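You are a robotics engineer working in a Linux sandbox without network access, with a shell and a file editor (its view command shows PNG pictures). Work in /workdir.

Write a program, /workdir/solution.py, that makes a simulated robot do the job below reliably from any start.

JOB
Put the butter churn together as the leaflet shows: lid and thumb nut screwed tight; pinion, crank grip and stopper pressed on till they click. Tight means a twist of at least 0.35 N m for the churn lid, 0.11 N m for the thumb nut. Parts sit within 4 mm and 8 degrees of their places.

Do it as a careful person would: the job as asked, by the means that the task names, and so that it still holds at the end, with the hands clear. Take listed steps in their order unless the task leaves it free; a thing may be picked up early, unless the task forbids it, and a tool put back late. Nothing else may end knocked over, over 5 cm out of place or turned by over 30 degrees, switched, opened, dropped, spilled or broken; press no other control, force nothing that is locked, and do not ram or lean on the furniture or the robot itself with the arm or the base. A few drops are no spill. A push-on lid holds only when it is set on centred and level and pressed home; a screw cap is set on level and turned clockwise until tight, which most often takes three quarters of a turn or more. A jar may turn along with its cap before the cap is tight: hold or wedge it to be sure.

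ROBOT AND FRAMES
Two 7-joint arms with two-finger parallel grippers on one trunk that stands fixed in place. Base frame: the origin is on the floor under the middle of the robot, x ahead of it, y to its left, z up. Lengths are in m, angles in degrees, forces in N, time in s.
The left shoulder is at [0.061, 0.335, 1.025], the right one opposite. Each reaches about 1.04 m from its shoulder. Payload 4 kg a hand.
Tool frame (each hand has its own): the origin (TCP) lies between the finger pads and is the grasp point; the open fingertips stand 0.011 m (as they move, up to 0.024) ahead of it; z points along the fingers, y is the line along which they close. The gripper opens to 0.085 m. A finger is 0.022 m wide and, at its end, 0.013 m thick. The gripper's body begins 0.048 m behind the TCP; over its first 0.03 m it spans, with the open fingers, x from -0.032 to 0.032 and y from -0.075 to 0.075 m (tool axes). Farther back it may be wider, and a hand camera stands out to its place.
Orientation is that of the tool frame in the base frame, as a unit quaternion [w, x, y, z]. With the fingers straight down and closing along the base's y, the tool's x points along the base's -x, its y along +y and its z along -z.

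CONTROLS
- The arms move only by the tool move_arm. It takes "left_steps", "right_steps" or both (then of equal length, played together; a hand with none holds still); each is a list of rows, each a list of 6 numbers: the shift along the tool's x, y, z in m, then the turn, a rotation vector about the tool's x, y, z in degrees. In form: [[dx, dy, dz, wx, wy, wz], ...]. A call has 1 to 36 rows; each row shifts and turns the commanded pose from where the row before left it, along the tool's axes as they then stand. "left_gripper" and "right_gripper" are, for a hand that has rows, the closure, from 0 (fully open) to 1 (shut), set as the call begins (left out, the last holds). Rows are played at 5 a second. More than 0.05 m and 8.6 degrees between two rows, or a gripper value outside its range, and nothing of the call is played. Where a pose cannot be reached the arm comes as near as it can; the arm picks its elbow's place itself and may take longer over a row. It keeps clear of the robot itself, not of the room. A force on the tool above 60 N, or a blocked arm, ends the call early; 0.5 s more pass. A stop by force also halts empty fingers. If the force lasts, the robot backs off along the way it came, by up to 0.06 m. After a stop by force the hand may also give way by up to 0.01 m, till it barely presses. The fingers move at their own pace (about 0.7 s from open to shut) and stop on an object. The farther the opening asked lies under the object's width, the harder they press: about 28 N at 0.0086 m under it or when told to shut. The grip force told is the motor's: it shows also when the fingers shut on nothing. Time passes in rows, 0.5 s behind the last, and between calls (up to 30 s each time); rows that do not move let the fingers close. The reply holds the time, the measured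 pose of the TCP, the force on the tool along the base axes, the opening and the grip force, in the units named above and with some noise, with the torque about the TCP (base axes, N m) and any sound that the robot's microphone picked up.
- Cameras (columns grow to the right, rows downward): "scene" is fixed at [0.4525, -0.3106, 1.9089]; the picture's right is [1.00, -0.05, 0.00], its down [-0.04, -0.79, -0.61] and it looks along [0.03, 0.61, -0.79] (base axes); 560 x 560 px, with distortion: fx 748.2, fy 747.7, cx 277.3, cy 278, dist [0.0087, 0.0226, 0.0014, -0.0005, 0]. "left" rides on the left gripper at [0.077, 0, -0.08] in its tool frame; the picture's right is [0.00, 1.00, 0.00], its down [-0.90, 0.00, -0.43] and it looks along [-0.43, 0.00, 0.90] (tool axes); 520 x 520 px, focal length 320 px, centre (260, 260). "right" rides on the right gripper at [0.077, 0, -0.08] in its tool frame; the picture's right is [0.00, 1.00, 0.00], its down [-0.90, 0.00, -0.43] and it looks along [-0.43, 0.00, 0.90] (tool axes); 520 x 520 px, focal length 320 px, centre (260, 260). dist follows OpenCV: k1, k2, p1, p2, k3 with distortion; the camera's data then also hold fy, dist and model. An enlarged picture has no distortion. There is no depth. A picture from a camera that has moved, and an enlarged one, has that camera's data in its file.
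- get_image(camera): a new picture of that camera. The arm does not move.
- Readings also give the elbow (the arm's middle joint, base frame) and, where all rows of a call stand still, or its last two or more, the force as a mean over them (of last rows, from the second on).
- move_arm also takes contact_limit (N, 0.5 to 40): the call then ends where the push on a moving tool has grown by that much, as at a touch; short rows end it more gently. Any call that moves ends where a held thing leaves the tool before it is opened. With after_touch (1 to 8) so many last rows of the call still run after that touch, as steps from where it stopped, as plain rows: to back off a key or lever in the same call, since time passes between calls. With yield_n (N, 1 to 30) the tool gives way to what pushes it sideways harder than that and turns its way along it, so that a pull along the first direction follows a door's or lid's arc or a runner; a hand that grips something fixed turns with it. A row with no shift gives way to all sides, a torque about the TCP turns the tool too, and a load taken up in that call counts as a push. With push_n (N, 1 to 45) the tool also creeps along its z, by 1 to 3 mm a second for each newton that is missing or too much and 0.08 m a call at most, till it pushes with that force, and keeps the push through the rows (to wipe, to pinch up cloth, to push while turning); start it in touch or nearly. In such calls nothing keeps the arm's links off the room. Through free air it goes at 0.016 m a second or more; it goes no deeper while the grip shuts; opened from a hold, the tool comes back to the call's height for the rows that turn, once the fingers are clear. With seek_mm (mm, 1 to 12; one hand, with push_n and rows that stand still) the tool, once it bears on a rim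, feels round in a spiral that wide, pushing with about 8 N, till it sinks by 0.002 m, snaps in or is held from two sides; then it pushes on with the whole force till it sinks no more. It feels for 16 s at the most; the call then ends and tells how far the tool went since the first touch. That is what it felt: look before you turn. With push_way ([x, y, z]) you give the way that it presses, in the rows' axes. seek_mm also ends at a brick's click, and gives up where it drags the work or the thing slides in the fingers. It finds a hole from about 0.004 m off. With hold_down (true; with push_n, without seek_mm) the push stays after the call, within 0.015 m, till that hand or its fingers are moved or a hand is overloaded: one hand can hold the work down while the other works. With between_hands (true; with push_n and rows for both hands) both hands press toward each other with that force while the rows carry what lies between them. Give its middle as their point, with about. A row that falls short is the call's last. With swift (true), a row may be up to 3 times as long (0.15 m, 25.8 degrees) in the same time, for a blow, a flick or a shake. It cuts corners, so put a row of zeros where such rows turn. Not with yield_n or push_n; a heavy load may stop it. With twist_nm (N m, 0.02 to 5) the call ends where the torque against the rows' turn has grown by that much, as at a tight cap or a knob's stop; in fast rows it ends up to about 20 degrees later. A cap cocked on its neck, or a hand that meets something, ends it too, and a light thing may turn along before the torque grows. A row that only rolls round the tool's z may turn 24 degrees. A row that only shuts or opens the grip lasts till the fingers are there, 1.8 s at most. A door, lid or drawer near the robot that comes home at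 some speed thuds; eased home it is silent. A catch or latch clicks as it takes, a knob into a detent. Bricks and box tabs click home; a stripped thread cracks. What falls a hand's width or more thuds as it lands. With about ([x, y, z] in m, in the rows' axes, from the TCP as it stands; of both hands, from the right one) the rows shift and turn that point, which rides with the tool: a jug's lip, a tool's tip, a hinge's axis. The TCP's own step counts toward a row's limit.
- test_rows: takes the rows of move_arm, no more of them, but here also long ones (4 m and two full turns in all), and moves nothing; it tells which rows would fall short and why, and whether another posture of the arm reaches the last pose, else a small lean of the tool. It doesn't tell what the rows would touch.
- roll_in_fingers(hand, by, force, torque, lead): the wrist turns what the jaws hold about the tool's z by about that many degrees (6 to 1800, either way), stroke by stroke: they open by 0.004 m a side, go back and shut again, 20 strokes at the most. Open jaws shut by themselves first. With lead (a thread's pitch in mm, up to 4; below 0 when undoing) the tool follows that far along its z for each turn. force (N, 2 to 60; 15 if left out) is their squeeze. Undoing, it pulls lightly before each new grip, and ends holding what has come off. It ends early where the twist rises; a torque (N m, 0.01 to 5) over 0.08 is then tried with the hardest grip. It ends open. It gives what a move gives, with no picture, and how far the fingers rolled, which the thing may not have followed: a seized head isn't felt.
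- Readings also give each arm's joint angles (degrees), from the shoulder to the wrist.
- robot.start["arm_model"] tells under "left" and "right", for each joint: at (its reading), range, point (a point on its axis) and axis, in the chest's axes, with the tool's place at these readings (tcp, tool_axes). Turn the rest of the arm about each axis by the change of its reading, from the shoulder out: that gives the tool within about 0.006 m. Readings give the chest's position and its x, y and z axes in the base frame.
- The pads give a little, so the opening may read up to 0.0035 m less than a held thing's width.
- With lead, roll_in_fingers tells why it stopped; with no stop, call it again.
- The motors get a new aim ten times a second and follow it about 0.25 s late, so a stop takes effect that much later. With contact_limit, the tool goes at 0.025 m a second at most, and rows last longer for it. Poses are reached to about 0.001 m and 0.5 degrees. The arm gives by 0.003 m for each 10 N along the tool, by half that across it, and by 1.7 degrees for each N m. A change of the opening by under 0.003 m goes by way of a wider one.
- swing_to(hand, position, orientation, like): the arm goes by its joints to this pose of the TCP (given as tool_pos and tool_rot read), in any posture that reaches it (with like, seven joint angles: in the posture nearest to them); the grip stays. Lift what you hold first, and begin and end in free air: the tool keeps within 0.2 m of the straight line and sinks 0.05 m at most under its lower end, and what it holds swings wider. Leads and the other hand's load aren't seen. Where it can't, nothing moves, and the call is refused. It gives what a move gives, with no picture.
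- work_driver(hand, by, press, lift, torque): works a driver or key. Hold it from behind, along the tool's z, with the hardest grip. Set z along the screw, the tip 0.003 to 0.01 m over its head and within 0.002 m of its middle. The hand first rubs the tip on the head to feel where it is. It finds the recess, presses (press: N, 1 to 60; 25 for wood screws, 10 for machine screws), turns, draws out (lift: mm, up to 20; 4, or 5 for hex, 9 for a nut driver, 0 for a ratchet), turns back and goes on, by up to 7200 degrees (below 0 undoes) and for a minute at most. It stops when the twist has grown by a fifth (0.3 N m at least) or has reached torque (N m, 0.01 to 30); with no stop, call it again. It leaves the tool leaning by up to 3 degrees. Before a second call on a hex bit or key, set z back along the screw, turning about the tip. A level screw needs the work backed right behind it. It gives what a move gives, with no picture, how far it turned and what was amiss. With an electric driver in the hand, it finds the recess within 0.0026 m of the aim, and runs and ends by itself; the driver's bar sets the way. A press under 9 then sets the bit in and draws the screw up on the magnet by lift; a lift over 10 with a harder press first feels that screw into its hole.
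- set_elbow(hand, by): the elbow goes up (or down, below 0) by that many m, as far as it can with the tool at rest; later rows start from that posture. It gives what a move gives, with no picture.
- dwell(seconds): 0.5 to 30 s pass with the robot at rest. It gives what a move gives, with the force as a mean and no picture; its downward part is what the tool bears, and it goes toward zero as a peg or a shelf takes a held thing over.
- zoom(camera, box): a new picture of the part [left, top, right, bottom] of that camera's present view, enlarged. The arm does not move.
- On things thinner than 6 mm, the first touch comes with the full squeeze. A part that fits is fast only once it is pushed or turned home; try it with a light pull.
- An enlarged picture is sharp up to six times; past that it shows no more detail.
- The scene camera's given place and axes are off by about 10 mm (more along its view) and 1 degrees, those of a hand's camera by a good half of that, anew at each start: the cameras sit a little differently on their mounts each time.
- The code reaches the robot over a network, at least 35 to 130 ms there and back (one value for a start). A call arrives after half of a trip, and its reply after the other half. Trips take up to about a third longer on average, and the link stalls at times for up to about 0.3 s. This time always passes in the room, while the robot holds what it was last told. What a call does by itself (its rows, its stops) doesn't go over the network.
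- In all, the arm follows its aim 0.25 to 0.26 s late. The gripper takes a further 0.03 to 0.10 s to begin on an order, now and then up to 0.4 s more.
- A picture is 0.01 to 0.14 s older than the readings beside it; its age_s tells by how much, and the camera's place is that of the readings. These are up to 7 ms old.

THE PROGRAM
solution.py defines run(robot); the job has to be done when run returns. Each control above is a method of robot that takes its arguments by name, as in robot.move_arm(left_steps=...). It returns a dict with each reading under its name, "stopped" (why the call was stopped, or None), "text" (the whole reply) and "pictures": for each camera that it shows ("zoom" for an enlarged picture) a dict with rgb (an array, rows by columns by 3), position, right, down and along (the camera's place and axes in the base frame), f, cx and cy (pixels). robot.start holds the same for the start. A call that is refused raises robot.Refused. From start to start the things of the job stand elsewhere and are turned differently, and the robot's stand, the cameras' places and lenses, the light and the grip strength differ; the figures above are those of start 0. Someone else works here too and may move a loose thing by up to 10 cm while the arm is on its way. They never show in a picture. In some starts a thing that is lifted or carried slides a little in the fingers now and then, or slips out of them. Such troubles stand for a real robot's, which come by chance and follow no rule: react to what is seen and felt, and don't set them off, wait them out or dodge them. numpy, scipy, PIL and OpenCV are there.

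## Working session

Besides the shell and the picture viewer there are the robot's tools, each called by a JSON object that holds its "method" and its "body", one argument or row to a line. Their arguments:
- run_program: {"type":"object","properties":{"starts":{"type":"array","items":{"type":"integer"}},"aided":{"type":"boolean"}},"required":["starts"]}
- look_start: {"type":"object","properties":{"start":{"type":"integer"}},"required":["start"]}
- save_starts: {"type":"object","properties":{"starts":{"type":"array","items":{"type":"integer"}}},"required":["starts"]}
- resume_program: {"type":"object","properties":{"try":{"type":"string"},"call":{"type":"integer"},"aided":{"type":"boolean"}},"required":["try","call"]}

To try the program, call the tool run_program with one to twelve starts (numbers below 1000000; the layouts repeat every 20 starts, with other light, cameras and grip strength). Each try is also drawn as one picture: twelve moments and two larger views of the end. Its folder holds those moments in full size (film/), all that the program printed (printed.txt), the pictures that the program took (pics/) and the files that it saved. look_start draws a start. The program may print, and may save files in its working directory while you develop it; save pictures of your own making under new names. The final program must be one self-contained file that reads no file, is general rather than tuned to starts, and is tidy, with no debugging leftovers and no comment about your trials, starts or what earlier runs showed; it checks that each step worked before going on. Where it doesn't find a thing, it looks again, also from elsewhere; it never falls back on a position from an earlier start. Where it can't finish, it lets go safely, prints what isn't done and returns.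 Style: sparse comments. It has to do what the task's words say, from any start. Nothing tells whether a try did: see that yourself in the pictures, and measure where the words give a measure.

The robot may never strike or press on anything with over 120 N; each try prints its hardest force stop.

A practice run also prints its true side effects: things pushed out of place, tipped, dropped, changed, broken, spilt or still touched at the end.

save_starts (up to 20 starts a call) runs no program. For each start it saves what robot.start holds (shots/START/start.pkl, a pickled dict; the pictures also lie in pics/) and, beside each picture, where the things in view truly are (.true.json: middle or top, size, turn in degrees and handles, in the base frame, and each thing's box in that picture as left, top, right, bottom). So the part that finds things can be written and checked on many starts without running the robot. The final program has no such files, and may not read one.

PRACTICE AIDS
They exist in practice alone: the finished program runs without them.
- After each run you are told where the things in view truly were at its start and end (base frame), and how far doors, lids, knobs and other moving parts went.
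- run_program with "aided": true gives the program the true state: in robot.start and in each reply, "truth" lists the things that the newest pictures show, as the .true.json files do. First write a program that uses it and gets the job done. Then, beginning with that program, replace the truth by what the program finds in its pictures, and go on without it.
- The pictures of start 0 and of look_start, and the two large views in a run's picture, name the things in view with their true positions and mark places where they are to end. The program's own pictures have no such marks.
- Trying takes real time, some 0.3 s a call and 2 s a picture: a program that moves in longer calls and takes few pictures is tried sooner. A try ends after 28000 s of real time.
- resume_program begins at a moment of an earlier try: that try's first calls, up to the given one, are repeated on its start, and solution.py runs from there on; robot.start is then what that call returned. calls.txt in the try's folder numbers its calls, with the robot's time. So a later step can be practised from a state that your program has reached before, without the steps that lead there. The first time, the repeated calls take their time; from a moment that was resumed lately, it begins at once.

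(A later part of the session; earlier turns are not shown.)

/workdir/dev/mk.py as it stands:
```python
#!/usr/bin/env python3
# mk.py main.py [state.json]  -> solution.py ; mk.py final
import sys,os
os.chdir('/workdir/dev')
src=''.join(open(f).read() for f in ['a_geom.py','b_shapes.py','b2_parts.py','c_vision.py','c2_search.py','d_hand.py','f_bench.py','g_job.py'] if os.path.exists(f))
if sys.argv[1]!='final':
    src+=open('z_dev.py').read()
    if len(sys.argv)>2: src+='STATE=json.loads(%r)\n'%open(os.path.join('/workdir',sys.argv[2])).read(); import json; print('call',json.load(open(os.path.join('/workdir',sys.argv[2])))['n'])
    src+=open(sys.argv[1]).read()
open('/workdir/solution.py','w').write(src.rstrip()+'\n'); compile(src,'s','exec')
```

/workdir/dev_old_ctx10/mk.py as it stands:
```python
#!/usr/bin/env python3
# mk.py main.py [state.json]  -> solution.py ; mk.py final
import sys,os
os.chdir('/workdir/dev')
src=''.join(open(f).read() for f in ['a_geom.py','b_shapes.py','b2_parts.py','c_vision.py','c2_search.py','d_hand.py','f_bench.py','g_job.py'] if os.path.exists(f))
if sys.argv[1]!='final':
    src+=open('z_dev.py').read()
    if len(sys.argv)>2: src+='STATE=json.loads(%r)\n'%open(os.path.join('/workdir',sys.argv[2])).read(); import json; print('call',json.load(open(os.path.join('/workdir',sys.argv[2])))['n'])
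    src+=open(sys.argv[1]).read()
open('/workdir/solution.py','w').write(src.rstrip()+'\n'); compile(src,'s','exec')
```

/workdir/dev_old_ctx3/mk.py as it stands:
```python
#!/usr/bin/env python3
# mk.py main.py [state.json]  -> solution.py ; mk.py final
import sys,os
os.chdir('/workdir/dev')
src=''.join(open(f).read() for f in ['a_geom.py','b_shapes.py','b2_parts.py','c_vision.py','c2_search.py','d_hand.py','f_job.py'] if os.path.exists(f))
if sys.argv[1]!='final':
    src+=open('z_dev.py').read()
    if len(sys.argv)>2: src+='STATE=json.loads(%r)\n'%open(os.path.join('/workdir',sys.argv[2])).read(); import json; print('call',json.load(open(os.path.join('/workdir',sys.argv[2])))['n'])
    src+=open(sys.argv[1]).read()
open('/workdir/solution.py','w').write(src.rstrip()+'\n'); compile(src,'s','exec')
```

```bash
cd /workdir && sed -n 155,204p runs/077_start314/log.txt | cut -c1-220; ls runs/077_start314; rm -rf runs/077*/pics runs/076*/pics
```

```text
 #91 t187.2 move_arm {steps: 17} (574.0,500.9,1059.3 yaw -69.8 tilt 0.2) F [0.4, 0.4, -0.8] Tz -0.01 w 0.0075 q7 -85.2 el [0.29, 0.37, 1.38]
 locate jar Fit(563.0,533.6,739.9 yaw -23.3 tilt 0.0) s=0.71
 grip dasher s=0.58 skew 0.2 (0.1,-0.2,-168.9 yaw -14.1 tilt 0.2) True
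 #94 t188.9 move_arm {steps: 4} (557.7,540.8,1059.9 yaw -69.8 tilt 0.2) F [-0.5, -0.6, -0.5] Tz 0.01 w 0.0075 q7 -80.5 el [0.28, 0.39, 1.38]
 STRESS drop 0.008585250515625873 131.128393348484
 #95 t189.9 move_arm {steps: 1, gripper: 0.618} (557.7,540.7,1059.9 yaw -69.8 tilt 0.2) F [-0.4, 0.1, -0.2] Tz -0.05 w 0.033 q7 -80.5 el [0.28, 0.39, 1.38]
 #96 t191.5 move_arm {steps: 5} (557.7,540.7,1059.8 yaw -69.8 tilt 0.2) F [0.1, -1.2, 0.2] Tz -0.04 w 0.033 q7 -80.5 el [0.28, 0.39, 1.38]
! set_on Lost('stress')
> find dasher
 #97 t195.1 move_arm {steps: 15, gripper: 0.0} (582.9,534.3,1039.9 yaw 1.6 tilt 0.3) F [0.7, 0.7, 0.5] Tz -0.02 w 0.0853 q7 -148.3 el [0.32, 0.37, 1.36]
 locate dasher Fit(569.7,530.1,746.4 yaw -55.2 tilt 2.6) s=0.42
 > sight_in_jar
  locate dasher Fit(563.6,533.5,748.2 yaw 34.3 tilt 8.3) s=0.66
 < sight_in_jar Fit(564.5,533.1,749.8 yaw 34.3 tilt 7.4) s=0.67 
> pick dasher
 #100 t235.4 move_arm {steps: 6, gripper: 0.647} (585.4,512.2,976.8 yaw -19.8 tilt 7.3) F [0.9, -0.3, -0.8] Tz 0.01 w 0.0295 q7 -133.2 el [0.34, 0.34, 1.34]
 locate dasher Fit(564.1,533.2,751.3 yaw 34.3 tilt 7.5) s=0.61
 AT dasher (564.1,533.2,751.3 yaw 34.3 tilt 7.5) mid [0.5717 0.5257 0.8316]
 TRUTH churn dasher [0.57, 0.526, 0.836] -146.0 tilt 8 [0.751, 0.921]
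 #102 t237.4 move_arm {steps: 3, contact_limit: 6} (583.8,513.6,959.6 yaw -19.8 tilt 7.3) F [0.8, -0.3, 0.0] Tz 0.02 w 0.0295 q7 -132.9 el [0.34, 0.35, 1.34]
 #103 t240.1 move_arm {steps: 11, contact_limit: 6} (579.8,517.0,920.3 yaw -19.8 tilt 7.3) F [-0.4, 0.2, 0.3] Tz 0.0 w 0.0295 q7 -132.1 el [0.35, 0.35, 1.33]
 #104 t241.3 move_arm {steps: 1, gripper: 1.0} (579.8,517.1,920.4 yaw -20.3 tilt 7.3) F [-0.6, -0.2, 0.3] Tz 0.02 w 0.0081 q7 -131.7 el [0.34, 0.35, 1.33]
 > right_dasher
  #105 t243.9 move_arm {steps: 10, contact_limit: 6} (560.8,533.4,948.3 yaw -20.7 tilt 1.2) F [0.3, 0.2, -0.8] Tz -0.03 w 0.0081 q7 -124.0 el [0.31, 0.38, 1.36]
  #106 t245.1 move_arm {steps: 3, contact_limit: 6} (562.1,533.3,948.1 yaw -20.7 tilt 0.2) F [0.0, 0.1, -0.8] Tz 0.02 w 0.0081 q7 -124.7 el [0.31, 0.37, 1.36]
 grip dasher s=0.59 skew 0.4 (1.5,0.2,-169.9 yaw 54.2 tilt 0.4) True
> set_on dasher
 #108 t250.1 move_arm {steps: 21} (557.8,497.7,1059.1 yaw -98.3 tilt 0.4) F [-0.3, -0.4, -0.8] Tz 0.01 w 0.0081 q7 -59.2 el [0.27, 0.38, 1.39]
 locate jar Fit(562.5,533.3,739.9 yaw -22.5 tilt 0.0) s=0.71
 grip dasher s=0.64 skew 0.6 (1.8,0.1,-169.5 yaw 54.2 tilt 0.6) True
 #111 t252.0 move_arm {steps: 5} (562.3,533.8,1055.7 yaw -98.3 tilt 0.7) F [0.6, 0.5, -1.5] Tz 0.02 w 0.0081 q7 -55.7 el [0.28, 0.4, 1.38]
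 grip dasher s=0.63 skew 0.7 (1.8,0.0,-169.2 yaw 54.1 tilt 0.7) True
 #113 t257.5 move_arm {steps: 24, contact_limit: 6} (562.7,531.6,946.5 yaw -98.3 tilt 0.7) F [-1.0, -0.2, -0.3] Tz 0.0 w 0.0081 q7 -55.8 el [0.3, 0.4, 1.37]
 > slide_on (562.5,533.3,746.4 yaw -44.0 tilt 0.0) (562.5,533.3,770.4 yaw -44.0 tilt 0.0)
  #114 t260.1 move_arm {steps: 10, contact_limit: 6} (562.5,532.9,913.8 yaw -98.4 tilt 0.7) F [-0.9, 0.7, -0.5] Tz 0.0 w 0.0081 q7 -55.3 el [0.31, 0.41, 1.36]
  #115 t261.6 move_arm {steps: 5, push_n: 7.0} (563.1,533.4,912.9 yaw -98.3 tilt 0.8) F [0.6, -0.6, 5.6] Tz -0.02 w 0.0081 q7 -55.3 el [0.31, 0.41, 1.36]
 < slide_on True 
> fasten dasher
 #116 t263.2 move_arm {steps: 5, push_n: 1.0} (562.5,533.1,913.0 yaw -98.3 tilt 0.7) F [0.7, -0.5, 0.2] Tz 0.02 w 0.0081 q7 -55.3 el [0.3, 0.41, 1.36]
 #117 t264.4 move_arm {steps: 1, gripper: 0.646} (562.5,533.1,913.1 yaw -98.3 tilt 0.7) F [-0.3, 1.1, 0.1] Tz 0.0 w 0.0299 q7 -55.3 el [0.3, 0.41, 1.36]
 #118 t266.2 move_arm {steps: 6} (562.7,532.6,973.0 yaw -98.3 tilt 0.7) F [0.7, -0.2, -1.1] Tz -0.01 w 0.0299 q7 -55.7 el [0.29, 0.4, 1.37]
 locate dasher Fit(562.3,531.6,746.3 yaw -46.7 tilt 0.3) s=0.66
 TRUTH churn jar [0.538, 0.543, 0.802] -23.0 tilt 0 [0.74, 0.865]
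 TRUTH churn dasher [0.563, 0.533, 0.828] 134.0 tilt 0 [0.747, 0.909]
#120 t274.7 move_arm {steps: 19, gripper: 0.0} (582.7,533.2,1030.6 yaw 1.3 tilt 0.2) F [-1.0, 0.1, 0.6] Tz 0.05 w 0.0852 q7 -147.2 el [0.32, 0.36, 1.35]
locate jar Fit(562.7,533.2,740.0 yaw -23.8 tilt 0.0) s=0.59
HEADING 15.7 -23.0 -23.0
> withdraw
 #122 t278.1 move_arm {steps: 13} (331.4,419.3,1100.3 yaw 0.2 tilt 0.2) F [-0.1, 0.3, 0.3] Tz 0.02 w 0.0852 q7 -165.3 el [0.03, 0.35, 1.44]
EVENTS [20@60] dasher@62:L stress in jar 25 [27@77] dasher@79:L stress in jar 23 [9@94] dasher@96:L stress in jar 7 lid@121:G dasher only
calls.txt
film
film.png
log.txt
pics
printed.txt
snap.pkl
solution.py
state_cal.json
```

```bash
cd /workdir && python3 dev/mk.py final && awk 'length>120' solution.py | wc -l && wc -l solution.py && cp solution.py dev/final_078.py && diff dev/final_075.py solution.py
```

```text
0
1844 solution.py
572a573,580
> def leanings_in(jar):
>     """Ways for the dasher to stand in the jar or to hang in its neck, with the paddles about in the middle."""
>     for tilt, count in ((0, 1), (11, 8), (22, 16), (33, 20), (44, 24)):
>         for way in np.arange(count) * 360 / count:
>             for R in (spin(way) @ turn((0, 1, 0), tilt) @ spin(roll) for roll in range(0, 90, 10)):
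>                 yield from (Pose(jar.raised(height).p - R[:, 2] * 0.054, R) for height in (0.055, 0.09, 0.125))
> 
> 
1005a1014,1019
>     def in_jar(self, name):
>         return name == "dasher" and np.linalg.norm((self.middle(name) - self.at["jar"].p)[:2]) < 0.04
> 
>     def stands(self, name):
>         return self.at[name].tilt < 30 or self.in_jar(name)
> 
1014c1028
<         if name == "dasher" and pose.tilt < 6:
---
>         if name == "dasher" and pose.tilt < 6 and pose.p[2] < self.table + 0.02:
1124c1138
<         if pose(shape.skin)[:, 2].min() < self.table + 0.012:
---
>         if pose(shape.skin)[:, 2].min() < self.table + 0.012 and not self.in_jar(name):
1254c1268
<                 tips = pose(part.tips + UP * 0.009 * abs(np.sin(np.radians(lean))))
---
>                 tips = pose(part.tips + UP * (0.009 * abs(np.sin(np.radians(lean))) + 0.016 * self.in_jar(name)))
1284c1298
<             upright = self.at[name].tilt < 30
---
>             upright = self.stands(name)
1291c1305
<             if ((self.at[name].tilt < 30) == upright and np.linalg.norm(nearest.p - grasp.p) < 0.012
---
>             if (self.stands(name) == upright and np.linalg.norm(nearest.p - grasp.p) < 0.012
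1308a1323,1331
>     def right_dasher(self):
>         """Lift its foot over the bearing and stand it up, with the paddles in the middle of the jar."""
>         load, jar = self.load, self.at["jar"]
>         height = max(self.table + 0.038, load.p[2] + 0.02)
>         for place in (load, jar) if load.p[2] < self.table + 0.033 else (jar,):
>             foot = place.at_height(height).p
>             axis = jar.at_height(height + 0.067).p - foot
>             self.lower(Pose(foot, turn(hinge_between(load.axis, axis), angle_between(load.axis, axis)) @ load.R))
> 
1311c1334,1337
<         self.hand.go(self.hand.aim.raised(0.03), speed=0.015)
---
>         if self.in_jar(name):
>             self.right_dasher()
>         else:
>             self.hand.go(self.hand.aim.raised(0.03), speed=0.015)
1518c1544
<             guesses = leanings(seat, 2.8)
---
>             guesses = leanings(seat, 2.8) + leanings(seat.raised(0.022), 2.8)
1522c1548,1549
<         return locate(view, SHAPES[name], guesses, 0.006, (1, 1, 0.7, 0.5, 0.5, 5), swing)
---
>         reach = 0.012 if name == "dasher" else 0.006
>         return locate(view, SHAPES[name], guesses, reach, (1, 1, 0.7, 0.5, 0.5, 5), swing)
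1538a1566,1571
>     def sight_in_jar(self):
>         view, shape = self.picture_of("dasher", self.seat("dasher").raised(0.03), 0.09), SHAPES["dasher"]
>         rough = locate(view, shape, leanings_in(self.at["jar"]), 0.035, (4, 4, 6, 3, 3, 6)).pose
>         depths = [rough.shifted(unit(rough(shape.middle) - view.pose.p) * d) for d in np.linspace(-0.024, 0.024, 7)]
>         return best(locate(view, shape, leanings(pose, 3), 0.008, (2, 2, 3, 2, 2, 4), 4) for pose in depths)
> 
1540c1573
<         """A part that fell near the churn may have landed on its seat."""
---
>         """A part that fell near the churn may have landed on its seat, the dasher also beside it."""
1545c1578,1580
<         if fit.score > 0.75 or self.search(name):
---
>             if name == "dasher" and fit.score < SURE:
>                 fit = best([fit, self.sight_in_jar()])
>         if fit.score > (SURE if name == "dasher" else 0.75) or self.search(name):
```

{"method": "run_program", "body": {
  "starts": [249,250,251,252,253,254,255]
}}

```text
start 249: the program ran to its end; ended at 688 s after 316 calls; force stops 0; side effects: none; picture: runs/078_start249/film.png
truly, at the start (base frame, m): churn jar middle [0.566, 0.522, 0.802], turned -57.0 degrees; churn dasher middle [0.426, 0.667, 0.829], turned 71.0 degrees; shaft bush middle [0.413, 0.554, 0.75], turned 51.0 degrees; drive gear middle [0.271, 0.625, 0.752], turned 43.0 degrees; churn crank middle [0.475, 0.358, 0.756], turned -34.0 degrees; churn lid middle [0.694, 0.343, 0.782], turned -5.0 degrees; pinion gear middle [0.416, 0.497, 0.75], turned 29.0 degrees; thumb nut middle [0.587, 0.222, 0.751], turned 35.0 degrees; crank grip middle [0.823, 0.304, 0.762], turned 22.0 degrees; stopper middle [0.39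, 0.785, 0.754], turned 9.0 degrees; dasher block middle [0.426, 0.667, 0.754], turned 71.0 degrees; churn leaflet middle [0.719, 0.768, 0.873], turned -30.0 degrees
truly, at the end (base frame, m): churn jar middle [0.573, 0.513, 0.802], turned -62.0 degrees; churn dasher middle [0.586, 0.49, 0.828], turned 48.0 degrees; shaft bush middle [0.586, 0.49, 0.883], turned 28.0 degrees; drive gear middle [0.603, 0.458, 0.906], turned -13.0 degrees; churn crank middle [0.616, 0.431, 0.934], turned -63.0 degrees; churn lid middle [0.586, 0.49, 0.896], turned -63.0 degrees; pinion gear middle [0.586, 0.49, 0.904], turned 3.0 degrees; thumb nut middle [0.603, 0.458, 0.942], turned -67.0 degrees; crank grip middle [0.63, 0.403, 0.951], turned 27.0 degrees; stopper middle [0.57, 0.52, 0.885], turned -63.0 degrees; dasher block middle [0.426, 0.668, 0.754], turned 71.0 degrees
The churn is put together.

start 250: the program ran to its end; ended at 775 s after 397 calls; force stops 0; side effects: none; picture: runs/078_start250/film.png
truly, at the start (base frame, m): churn jar middle [0.562, 0.515, 0.802], turned -22.0 degrees; churn dasher middle [0.382, 0.588, 0.829], turned 64.0 degrees; shaft bush middle [0.425, 0.47, 0.75], turned 60.0 degrees; drive gear middle [0.287, 0.715, 0.752], turned 40.0 degrees; churn crank middle [0.471, 0.373, 0.756], turned -35.0 degrees; churn lid middle [0.687, 0.361, 0.782], turned -20.0 degrees; pinion gear middle [0.312, 0.634, 0.75], turned 38.0 degrees; thumb nut middle [0.654, 0.244, 0.751], turned 68.0 degrees; crank grip middle [0.618, 0.206, 0.762], turned 23.0 degrees; stopper middle [0.479, 0.684, 0.754], turned 15.0 degrees; dasher block middle [0.382, 0.588, 0.754], turned 64.0 degrees; churn leaflet middle [0.679, 0.695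, 0.873], turned -46.0 degrees
truly, at the end (base frame, m): churn jar middle [0.563, 0.515, 0.802], turned -29.0 degrees; churn dasher middle [0.587, 0.502, 0.828], turned 32.0 degrees; shaft bush middle [0.587, 0.502, 0.883], turned 69.0 degrees; drive gear middle [0.618, 0.485, 0.906], turned -5.0 degrees; churn crank middle [0.645, 0.47, 0.934], turned -30.0 degrees; churn lid middle [0.587, 0.502, 0.896], turned -28.0 degrees; pinion gear middle [0.587, 0.502, 0.904], turned -2.0 degrees; thumb nut middle [0.618, 0.485, 0.942], turned 28.0 degrees; crank grip middle [0.672, 0.455, 0.951], turned -100.0 degrees; stopper middle [0.557, 0.518, 0.885], turned -14.0 degrees; dasher block middle [0.382, 0.588, 0.754], turned 64.0 degrees
The churn is put together.

start 251: the program ran to its end; ended at 611 s after 294 calls; force stops 0; side effects: none; picture: runs/078_start251/film.png
truly, at the start (base frame, m): churn jar middle [0.579, 0.514, 0.802], turned -38.0 degrees; churn dasher middle [0.437, 0.593, 0.829], turned 42.0 degrees; shaft bush middle [0.459, 0.49, 0.75], turned 18.0 degrees; drive gear middle [0.32, 0.637, 0.752], turned 66.0 degrees; churn crank middle [0.465, 0.374, 0.756], turned -42.0 degrees; churn lid middle [0.707, 0.355, 0.782], turned 3.0 degrees; pinion gear middle [0.307, 0.545, 0.75], turned 66.0 degrees; thumb nut middle [0.621, 0.277, 0.751], turned 54.0 degrees; crank grip middle [0.589, 0.205, 0.762], turned 70.0 degrees; stopper middle [0.372, 0.57, 0.754], turned 41.0 degrees; dasher block middle [0.437, 0.593, 0.754], turned 42.0 degrees
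truly, at the end (base frame, m): churn jar middle [0.582, 0.511, 0.802], turned -44.0 degrees; churn dasher middle [0.602, 0.493, 0.828], turned 23.0 degrees; shaft bush middle [0.602, 0.493, 0.883], turned 2.0 degrees; drive gear middle [0.626, 0.468, 0.906], turned 27.0 degrees; churn crank middle [0.648, 0.445, 0.934], turned -47.0 degrees; churn lid middle [0.601, 0.493, 0.896], turned -46.0 degrees; pinion gear middle [0.602, 0.493, 0.904], turned 36.0 degrees; thumb nut middle [0.627, 0.467, 0.942], turned -37.0 degrees; crank grip middle [0.669, 0.423, 0.951], turned 94.0 degrees; stopper middle [0.578, 0.517, 0.885], turned -4.0 degrees; dasher block middle [0.437, 0.593, 0.754], turned 42.0 degrees
The churn is put together.

start 252: the program ran to its end; ended at 665 s after 358 calls; force stops 0; side effects: none; picture: runs/078_start252/film.png
truly, at the start (base frame, m): churn jar middle [0.483, 0.508, 0.802], turned -36.0 degrees; churn dasher middle [0.451, 0.698, 0.829], turned 68.0 degrees; shaft bush middle [0.349, 0.447, 0.75], turned 69.0 degrees; drive gear middle [0.242, 0.561, 0.752], turned 51.0 degrees; churn crank middle [0.562, 0.341, 0.756], turned -55.0 degrees; churn lid middle [0.698, 0.417, 0.782], turned -35.0 degrees; pinion gear middle [0.309, 0.531, 0.75], turned 9.0 degrees; thumb nut middle [0.642, 0.264, 0.751], turned 31.0 degrees; crank grip middle [0.636, 0.187, 0.762], turned 42.0 degrees; stopper middle [0.369, 0.611, 0.754], turned 44.0 degrees; dasher block middle [0.451, 0.698, 0.754], turned 68.0 degrees
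truly, at the end (base frame, m): churn jar middle [0.484, 0.507, 0.802], turned -40.0 degrees; churn dasher middle [0.505, 0.49, 0.828], turned 40.0 degrees; shaft bush middle [0.505, 0.49, 0.883], turned 70.0 degrees; drive gear middle [0.532, 0.467, 0.906], turned 12.0 degrees; churn crank middle [0.556, 0.447, 0.934], turned -41.0 degrees; churn lid middle [0.505, 0.489, 0.896], turned -39.0 degrees; pinion gear middle [0.505, 0.49, 0.904], turned -20.0 degrees; thumb nut middle [0.533, 0.467, 0.942], turned -74.0 degrees; crank grip middle [0.579, 0.427, 0.951], turned 60.0 degrees; stopper middle [0.479, 0.511, 0.885], turned 6.0 degrees
The churn is put together.

start 253: the program ran to its end; ended at 671 s after 323 calls; force stops 0; side effects: none; picture: runs/078_start253/film.png
truly, at the start (base frame, m): churn jar middle [0.535, 0.504, 0.802], turned -31.0 degrees; churn dasher middle [0.431, 0.663, 0.829], turned 17.0 degrees; shaft bush middle [0.362, 0.416, 0.75], turned 52.0 degrees; drive gear middle [0.361, 0.601, 0.752], turned 43.0 degrees; churn crank middle [0.446, 0.369, 0.756], turned -50.0 degrees; churn lid middle [0.68, 0.384, 0.782], turned -36.0 degrees; pinion gear middle [0.329, 0.521, 0.75], turned 37.0 degrees; thumb nut middle [0.603, 0.23, 0.751], turned 82.0 degrees; crank grip middle [0.783, 0.247, 0.762], turned 18.0 degrees; stopper middle [0.305, 0.657, 0.754], turned 62.0 degrees; dasher block middle [0.431, 0.663, 0.754], turned 17.0 degrees
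truly, at the end (base frame, m): churn jar middle [0.534, 0.503, 0.802], turned -33.0 degrees; churn dasher middle [0.556, 0.488, 0.828], turned -4.0 degrees; shaft bush middle [0.556, 0.488, 0.883], turned 47.0 degrees; drive gear middle [0.586, 0.468, 0.906], turned 12.0 degrees; churn crank middle [0.612, 0.451, 0.934], turned -33.0 degrees; churn lid middle [0.557, 0.488, 0.896], turned -34.0 degrees; pinion gear middle [0.556, 0.488, 0.904], turned 1.0 degrees; thumb nut middle [0.586, 0.468, 0.942], turned -18.0 degrees; crank grip middle [0.637, 0.434, 0.951], turned 43.0 degrees; stopper middle [0.529, 0.507, 0.885], turned 19.0 degrees; dasher block middle [0.431, 0.663, 0.754], turned 17.0 degrees
The churn is put together.

start 254: the program ran to its end; ended at 636 s after 293 calls; force stops 0; side effects: none; picture: runs/078_start254/film.png
truly, at the start (base frame, m): churn jar middle [0.538, 0.544, 0.802], turned -23.0 degrees; churn dasher middle [0.403, 0.639, 0.829], turned 50.0 degrees; shaft bush middle [0.389, 0.528, 0.75], turned 39.0 degrees; drive gear middle [0.281, 0.589, 0.752], turned 37.0 degrees; churn crank middle [0.481, 0.319, 0.756], turned -32.0 degrees; churn lid middle [0.691, 0.356, 0.782], turned -23.0 degrees; pinion gear middle [0.432, 0.481, 0.75], turned 23.0 degrees; thumb nut middle [0.562, 0.294, 0.751], turned 55.0 degrees; crank grip middle [0.78, 0.287, 0.762], turned 18.0 degrees; stopper middle [0.285, 0.668, 0.754], turned 50.0 degrees; dasher block middle [0.403, 0.639, 0.754], turned 50.0 degrees
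truly, at the end (base frame, m): churn jar middle [0.539, 0.543, 0.802], turned -25.0 degrees; churn dasher middle [0.563, 0.531, 0.828], turned 35.0 degrees; shaft bush middle [0.563, 0.531, 0.883], turned 44.0 degrees; drive gear middle [0.595, 0.515, 0.906], turned 1.0 degrees; churn crank middle [0.622, 0.502, 0.934], turned -27.0 degrees; churn lid middle [0.563, 0.531, 0.896], turned -26.0 degrees; pinion gear middle [0.563, 0.531, 0.904], turned 40.0 degrees; thumb nut middle [0.595, 0.515, 0.942], turned -35.0 degrees; crank grip middle [0.65, 0.488, 0.951], turned 32.0 degrees; stopper middle [0.533, 0.546, 0.885], turned 5.0 degrees; dasher block middle [0.403, 0.639, 0.754], turned 50.0 degrees
The churn is put together.

start 255: the program ran to its end; ended at 692 s after 340 calls; force stops 0; side effects: none; picture: runs/078_start255/film.png
truly, at the start (base frame, m): churn jar middle [0.52, 0.503, 0.802], turned -17.0 degrees; churn dasher middle [0.458, 0.659, 0.829], turned 42.0 degrees; shaft bush middle [0.344, 0.557, 0.75], turned 47.0 degrees; drive gear middle [0.372, 0.627, 0.752], turned 52.0 degrees; churn crank middle [0.616, 0.344, 0.756], turned -54.0 degrees; churn lid middle [0.753, 0.417, 0.782], turned 10.0 degrees; pinion gear middle [0.334, 0.457, 0.75], turned 41.0 degrees; thumb nut middle [0.614, 0.239, 0.751], turned 51.0 degrees; crank grip middle [0.739, 0.22, 0.762], turned 27.0 degrees; stopper middle [0.329, 0.685, 0.754], turned 81.0 degrees; dasher block middle [0.458, 0.659, 0.754], turned 42.0 degrees; churn leaflet middle [0.666, 0.772, 0.873], turned -44.0 degrees
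truly, at the end (base frame, m): churn jar middle [0.521, 0.504, 0.802], turned -21.0 degrees; churn dasher middle [0.546, 0.495, 0.828], turned 20.0 degrees; shaft bush middle [0.546, 0.495, 0.883], turned 27.0 degrees; drive gear middle [0.58, 0.483, 0.906], turned 25.0 degrees; churn crank middle [0.609, 0.473, 0.934], turned -19.0 degrees; churn lid middle [0.546, 0.494, 0.896], turned -19.0 degrees; pinion gear middle [0.546, 0.494, 0.904], turned 27.0 degrees; thumb nut middle [0.58, 0.483, 0.942], turned -53.0 degrees; crank grip middle [0.638, 0.463, 0.951], turned 49.0 degrees; stopper middle [0.514, 0.505, 0.885], turned 52.0 degrees; dasher block middle [0.458, 0.659, 0.754], turned 42.0 degrees
The churn is put together.
```

View /workdir/runs/078_start250/film.png

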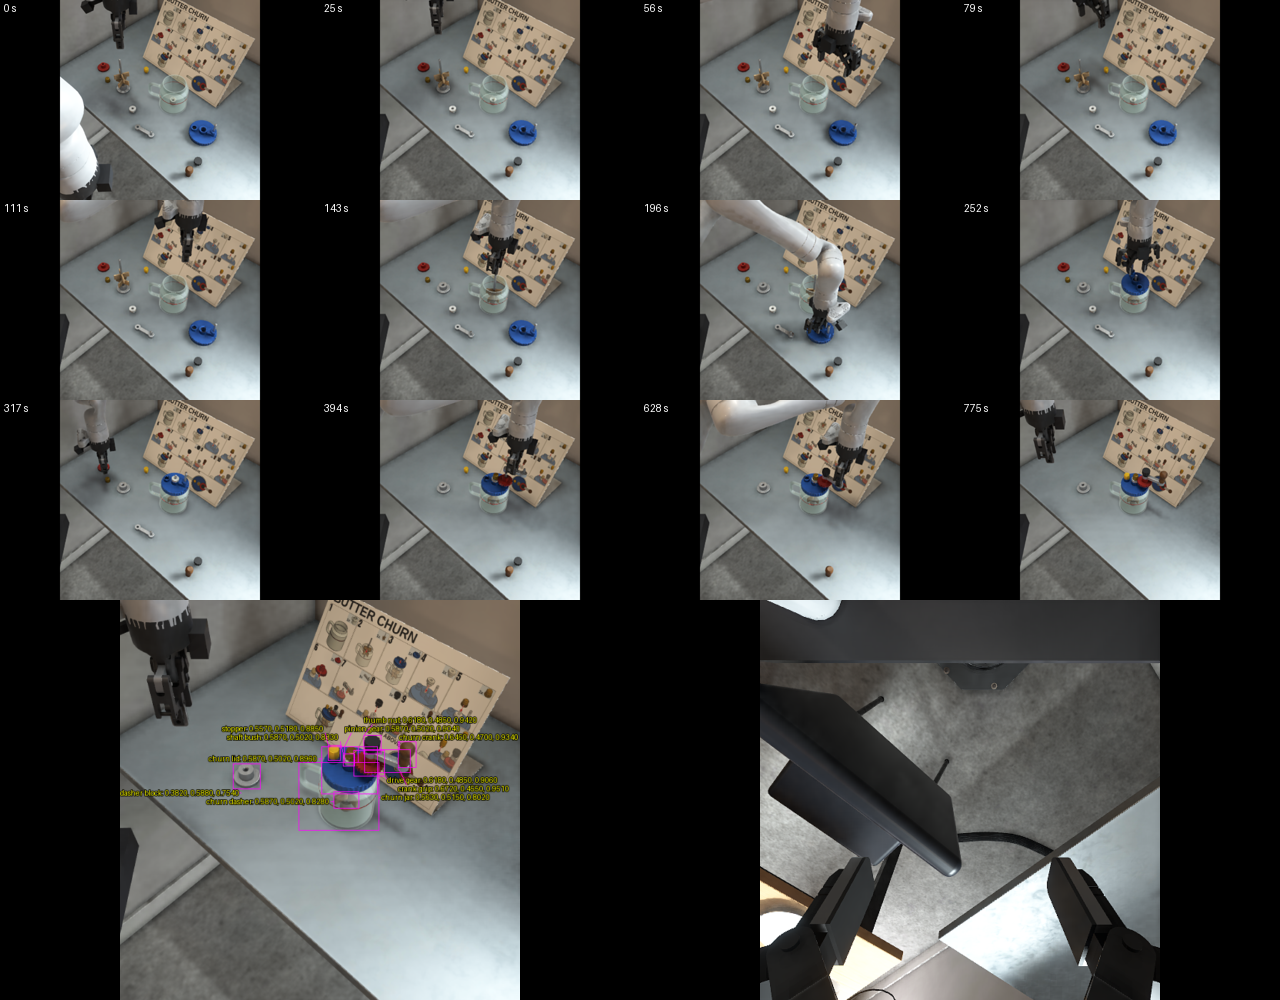

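```bash
cd /workdir && for d in runs/078_*; do echo "$d: $(cat $d/printed.txt | tr '\n' '|')  thuds: $(grep -c -i thud $d/calls.txt)"; done; head -5 runs/078_start250/calls.txt; rm -rf runs/078*/pics
```

```text
runs/078_start249: The churn is put together.|  thuds: 0
runs/078_start250: The churn is put together.|  thuds: 0
runs/078_start251: The churn is put together.|  thuds: 0
runs/078_start252: The churn is put together.|  thuds: 0
runs/078_start253: The churn is put together.|  thuds: 0
runs/078_start254: The churn is put together.|  thuds: 0
runs/078_start255: The churn is put together.|  thuds: 0
1 2.2 s move_arm
2 3.1 s move_arm
3 4.9 s move_arm
4 5.0 s zoom
5 5.2 s zoom
```

{"method": "run_program", "body": {
  "starts": [256,257,258,259,260,261,262]
}}

```text
start 256: the program ran to its end; ended at 637 s after 304 calls; force stops 0; side effects: none; picture: runs/079_start256/film.png
truly, at the start (base frame, m): churn jar middle [0.513, 0.526, 0.802], turned -60.0 degrees; churn dasher middle [0.402, 0.619, 0.829], turned 49.0 degrees; shaft bush middle [0.422, 0.459, 0.75], turned 71.0 degrees; drive gear middle [0.283, 0.602, 0.752], turned 24.0 degrees; churn crank middle [0.511, 0.282, 0.756], turned -34.0 degrees; churn lid middle [0.668, 0.368, 0.782], turned -56.0 degrees; pinion gear middle [0.379, 0.423, 0.75], turned 39.0 degrees; thumb nut middle [0.664, 0.237, 0.751], turned 66.0 degrees; crank grip middle [0.638, 0.162, 0.762], turned 82.0 degrees; stopper middle [0.36, 0.702, 0.754], turned 63.0 degrees; dasher block middle [0.402, 0.619, 0.754], turned 49.0 degrees
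truly, at the end (base frame, m): churn jar middle [0.515, 0.524, 0.802], turned -63.0 degrees; churn dasher middle [0.527, 0.5, 0.828], turned 28.0 degrees; shaft bush middle [0.527, 0.5, 0.883], turned 14.0 degrees; drive gear middle [0.541, 0.467, 0.906], turned -27.0 degrees; churn crank middle [0.553, 0.439, 0.934], turned -68.0 degrees; churn lid middle [0.527, 0.5, 0.896], turned -67.0 degrees; pinion gear middle [0.527, 0.5, 0.904], turned -11.0 degrees; thumb nut middle [0.541, 0.467, 0.942], turned -21.0 degrees; crank grip middle [0.564, 0.41, 0.951], turned 114.0 degrees; stopper middle [0.514, 0.531, 0.885], turned -14.0 degrees; dasher block middle [0.402, 0.619, 0.754], turned 49.0 degrees
The churn is put together.

start 257: the program ran to its end; ended at 659 s after 329 calls; force stops 0; side effects: none; picture: runs/079_start257/film.png
truly, at the start (base frame, m): churn jar middle [0.579, 0.514, 0.802], turned -51.0 degrees; churn dasher middle [0.457, 0.612, 0.829], turned 77.0 degrees; shaft bush middle [0.388, 0.464, 0.75], turned 43.0 degrees; drive gear middle [0.292, 0.626, 0.752], turned 31.0 degrees; churn crank middle [0.444, 0.4, 0.756], turned -39.0 degrees; churn lid middle [0.682, 0.381, 0.782], turned -36.0 degrees; pinion gear middle [0.36, 0.656, 0.75], turned 61.0 degrees; thumb nut middle [0.659, 0.268, 0.751], turned 62.0 degrees; crank grip middle [0.701, 0.159, 0.762], turned 50.0 degrees; stopper middle [0.396, 0.722, 0.754], turned 50.0 degrees; dasher block middle [0.457, 0.612, 0.754], turned 77.0 degrees
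truly, at the end (base frame, m): churn jar middle [0.581, 0.512, 0.802], turned -57.0 degrees; churn dasher middle [0.596, 0.491, 0.828], turned 52.0 degrees; shaft bush middle [0.596, 0.49, 0.883], turned 15.0 degrees; drive gear middle [0.614, 0.46, 0.906], turned -17.0 degrees; churn crank middle [0.629, 0.433, 0.934], turned -61.0 degrees; churn lid middle [0.596, 0.49, 0.896], turned -59.0 degrees; pinion gear middle [0.596, 0.491, 0.904], turned -7.0 degrees; thumb nut middle [0.614, 0.459, 0.942], turned -43.0 degrees; crank grip middle [0.644, 0.406, 0.951], turned 79.0 degrees; stopper middle [0.578, 0.519, 0.885], turned -20.0 degrees; dasher block middle [0.457, 0.612, 0.754], turned 77.0 degrees
The churn is put together.

start 258: the program ran to its end; ended at 669 s after 360 calls; force stops 0; side effects: none; picture: runs/079_start258/film.png
truly, at the start (base frame, m): churn jar middle [0.548, 0.502, 0.802], turned -38.0 degrees; churn dasher middle [0.384, 0.6, 0.829], turned 65.0 degrees; shaft bush middle [0.407, 0.444, 0.75], turned 12.0 degrees; drive gear middle [0.226, 0.617, 0.752], turned 68.0 degrees; churn crank middle [0.483, 0.377, 0.756], turned -32.0 degrees; churn lid middle [0.699, 0.403, 0.782], turned -30.0 degrees; pinion gear middle [0.302, 0.521, 0.75], turned 12.0 degrees; thumb nut middle [0.664, 0.303, 0.751], turned 52.0 degrees; crank grip middle [0.574, 0.263, 0.762], turned 67.0 degrees; stopper middle [0.41, 0.691, 0.754], turned 70.0 degrees; dasher block middle [0.384, 0.6, 0.754], turned 65.0 degrees; churn leaflet middle [0.811, 0.596, 0.873], turned -51.0 degrees
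truly, at the end (base frame, m): churn jar middle [0.552, 0.503, 0.802], turned -44.0 degrees; churn dasher middle [0.571, 0.485, 0.828], turned 35.0 degrees; shaft bush middle [0.571, 0.485, 0.883], turned 4.0 degrees; drive gear middle [0.597, 0.46, 0.906], turned 35.0 degrees; churn crank middle [0.619, 0.439, 0.934], turned -44.0 degrees; churn lid middle [0.571, 0.485, 0.896], turned -43.0 degrees; pinion gear middle [0.571, 0.485, 0.904], turned -13.0 degrees; thumb nut middle [0.597, 0.46, 0.942], turned -56.0 degrees; crank grip middle [0.641, 0.417, 0.951], turned 83.0 degrees; stopper middle [0.546, 0.508, 0.885], turned 17.0 degrees; dasher block middle [0.384, 0.6, 0.754], turned 65.0 degrees
The churn is put together.

start 259: the program ran to its end; ended at 683 s after 350 calls; force stops 0; side effects: none; picture: runs/079_start259/film.png
truly, at the start (base frame, m): churn jar middle [0.53, 0.545, 0.802], turned -56.0 degrees; churn dasher middle [0.457, 0.681, 0.829], turned 34.0 degrees; shaft bush middle [0.399, 0.464, 0.75], turned 71.0 degrees; drive gear middle [0.253, 0.634, 0.752], turned 75.0 degrees; churn crank middle [0.512, 0.306, 0.756], turned -54.0 degrees; churn lid middle [0.693, 0.347, 0.782], turned -12.0 degrees; pinion gear middle [0.382, 0.541, 0.75], turned 78.0 degrees; thumb nut middle [0.594, 0.26, 0.751], turned 48.0 degrees; crank grip middle [0.66, 0.181, 0.762], turned 16.0 degrees; stopper middle [0.317, 0.674, 0.754], turned 66.0 degrees; dasher block middle [0.457, 0.681, 0.754], turned 34.0 degrees
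truly, at the end (base frame, m): churn jar middle [0.536, 0.539, 0.802], turned -57.0 degrees; churn dasher middle [0.551, 0.516, 0.828], turned 12.0 degrees; shaft bush middle [0.551, 0.517, 0.883], turned 61.0 degrees; drive gear middle [0.57, 0.486, 0.906], turned -3.0 degrees; churn crank middle [0.585, 0.46, 0.934], turned -59.0 degrees; churn lid middle [0.551, 0.517, 0.896], turned -58.0 degrees; pinion gear middle [0.551, 0.516, 0.904], turned 32.0 degrees; thumb nut middle [0.57, 0.486, 0.942], turned -48.0 degrees; crank grip middle [0.601, 0.434, 0.951], turned 36.0 degrees; stopper middle [0.533, 0.546, 0.885], turned -2.0 degrees
The churn is put together.

start 260: the program ran to its end; ended at 756 s after 357 calls; force stops 0; side effects: none; picture: runs/079_start260/film.png
truly, at the start (base frame, m): churn jar middle [0.559, 0.545, 0.802], turned -41.0 degrees; churn dasher middle [0.431, 0.673, 0.829], turned 10.0 degrees; shaft bush middle [0.323, 0.51, 0.75], turned 50.0 degrees; drive gear middle [0.275, 0.688, 0.752], turned 51.0 degrees; churn crank middle [0.519, 0.332, 0.756], turned -53.0 degrees; churn lid middle [0.679, 0.374, 0.782], turned -22.0 degrees; pinion gear middle [0.406, 0.561, 0.75], turned 73.0 degrees; thumb nut middle [0.602, 0.255, 0.751], turned 55.0 degrees; crank grip middle [0.802, 0.265, 0.762], turned 57.0 degrees; stopper middle [0.377, 0.773, 0.754], turned 35.0 degrees; dasher block middle [0.431, 0.673, 0.754], turned 10.0 degrees
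truly, at the end (base frame, m): churn jar middle [0.561, 0.546, 0.802], turned -44.0 degrees; churn dasher middle [0.581, 0.527, 0.828], turned -14.0 degrees; shaft bush middle [0.58, 0.527, 0.883], turned 55.0 degrees; drive gear middle [0.606, 0.503, 0.906], turned -17.0 degrees; churn crank middle [0.629, 0.482, 0.934], turned -44.0 degrees; churn lid middle [0.58, 0.527, 0.896], turned -43.0 degrees; pinion gear middle [0.581, 0.527, 0.904], turned 50.0 degrees; thumb nut middle [0.607, 0.503, 0.942], turned -46.0 degrees; crank grip middle [0.651, 0.461, 0.951], turned 74.0 degrees; stopper middle [0.555, 0.55, 0.885], turned -127.0 degrees; dasher block middle [0.431, 0.673, 0.754], turned 10.0 degrees
The churn is put together.

start 261: the program ran to its end; ended at 711 s after 358 calls; force stops 0; side effects: none; picture: runs/079_start261/film.png
truly, at the start (base frame, m): churn jar middle [0.516, 0.508, 0.802], turned -27.0 degrees; churn dasher middle [0.478, 0.706, 0.829], turned 63.0 degrees; shaft bush middle [0.437, 0.431, 0.75], turned 46.0 degrees; drive gear middle [0.308, 0.642, 0.752], turned 51.0 degrees; churn crank middle [0.533, 0.284, 0.756], turned -44.0 degrees; churn lid middle [0.701, 0.391, 0.782], turned -45.0 degrees; pinion gear middle [0.339, 0.543, 0.75], turned 77.0 degrees; thumb nut middle [0.651, 0.267, 0.751], turned 40.0 degrees; crank grip middle [0.79, 0.261, 0.762], turned 10.0 degrees; stopper middle [0.451, 0.785, 0.754], turned 11.0 degrees; dasher block middle [0.478, 0.706, 0.754], turned 63.0 degrees
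truly, at the end (base frame, m): churn jar middle [0.518, 0.506, 0.802], turned -32.0 degrees; churn dasher middle [0.541, 0.491, 0.828], turned 38.0 degrees; shaft bush middle [0.541, 0.492, 0.883], turned 14.0 degrees; drive gear middle [0.571, 0.473, 0.906], turned 4.0 degrees; churn crank middle [0.597, 0.456, 0.934], turned -33.0 degrees; churn lid middle [0.541, 0.492, 0.896], turned -32.0 degrees; pinion gear middle [0.541, 0.491, 0.904], turned -74.0 degrees; thumb nut middle [0.571, 0.473, 0.942], turned -65.0 degrees; crank grip middle [0.623, 0.44, 0.951], turned 26.0 degrees; stopper middle [0.512, 0.51, 0.885], turned -30.0 degrees
The churn is put together.

start 262: the program ran to its end; ended at 662 s after 297 calls; force stops 0; side effects: none; picture: runs/079_start262/film.png
truly, at the start (base frame, m): churn jar middle [0.533, 0.497, 0.802], turned -62.0 degrees; churn dasher middle [0.475, 0.668, 0.829], turned 35.0 degrees; shaft bush middle [0.375, 0.423, 0.75], turned 69.0 degrees; drive gear middle [0.305, 0.639, 0.752], turned 49.0 degrees; churn crank middle [0.527, 0.314, 0.756], turned -18.0 degrees; churn lid middle [0.735, 0.368, 0.782], turned -18.0 degrees; pinion gear middle [0.352, 0.524, 0.75], turned 44.0 degrees; thumb nut middle [0.601, 0.357, 0.751], turned 57.0 degrees; crank grip middle [0.585, 0.256, 0.762], turned 69.0 degrees; stopper middle [0.275, 0.698, 0.754], turned 52.0 degrees; dasher block middle [0.475, 0.668, 0.754], turned 35.0 degrees
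truly, at the end (base frame, m): churn jar middle [0.532, 0.495, 0.802], turned -65.0 degrees; churn dasher middle [0.543, 0.47, 0.828], turned 4.0 degrees; shaft bush middle [0.543, 0.471, 0.883], turned 42.0 degrees; drive gear middle [0.557, 0.438, 0.906], turned -3.0 degrees; churn crank middle [0.569, 0.409, 0.934], turned -68.0 degrees; churn lid middle [0.543, 0.47, 0.896], turned -67.0 degrees; pinion gear middle [0.543, 0.47, 0.904], turned 0.0 degrees; thumb nut middle [0.557, 0.437, 0.942], turned 163.0 degrees; crank grip middle [0.581, 0.381, 0.951], turned 83.0 degrees; stopper middle [0.529, 0.502, 0.885], turned -35.0 degrees
The churn is put together.
```

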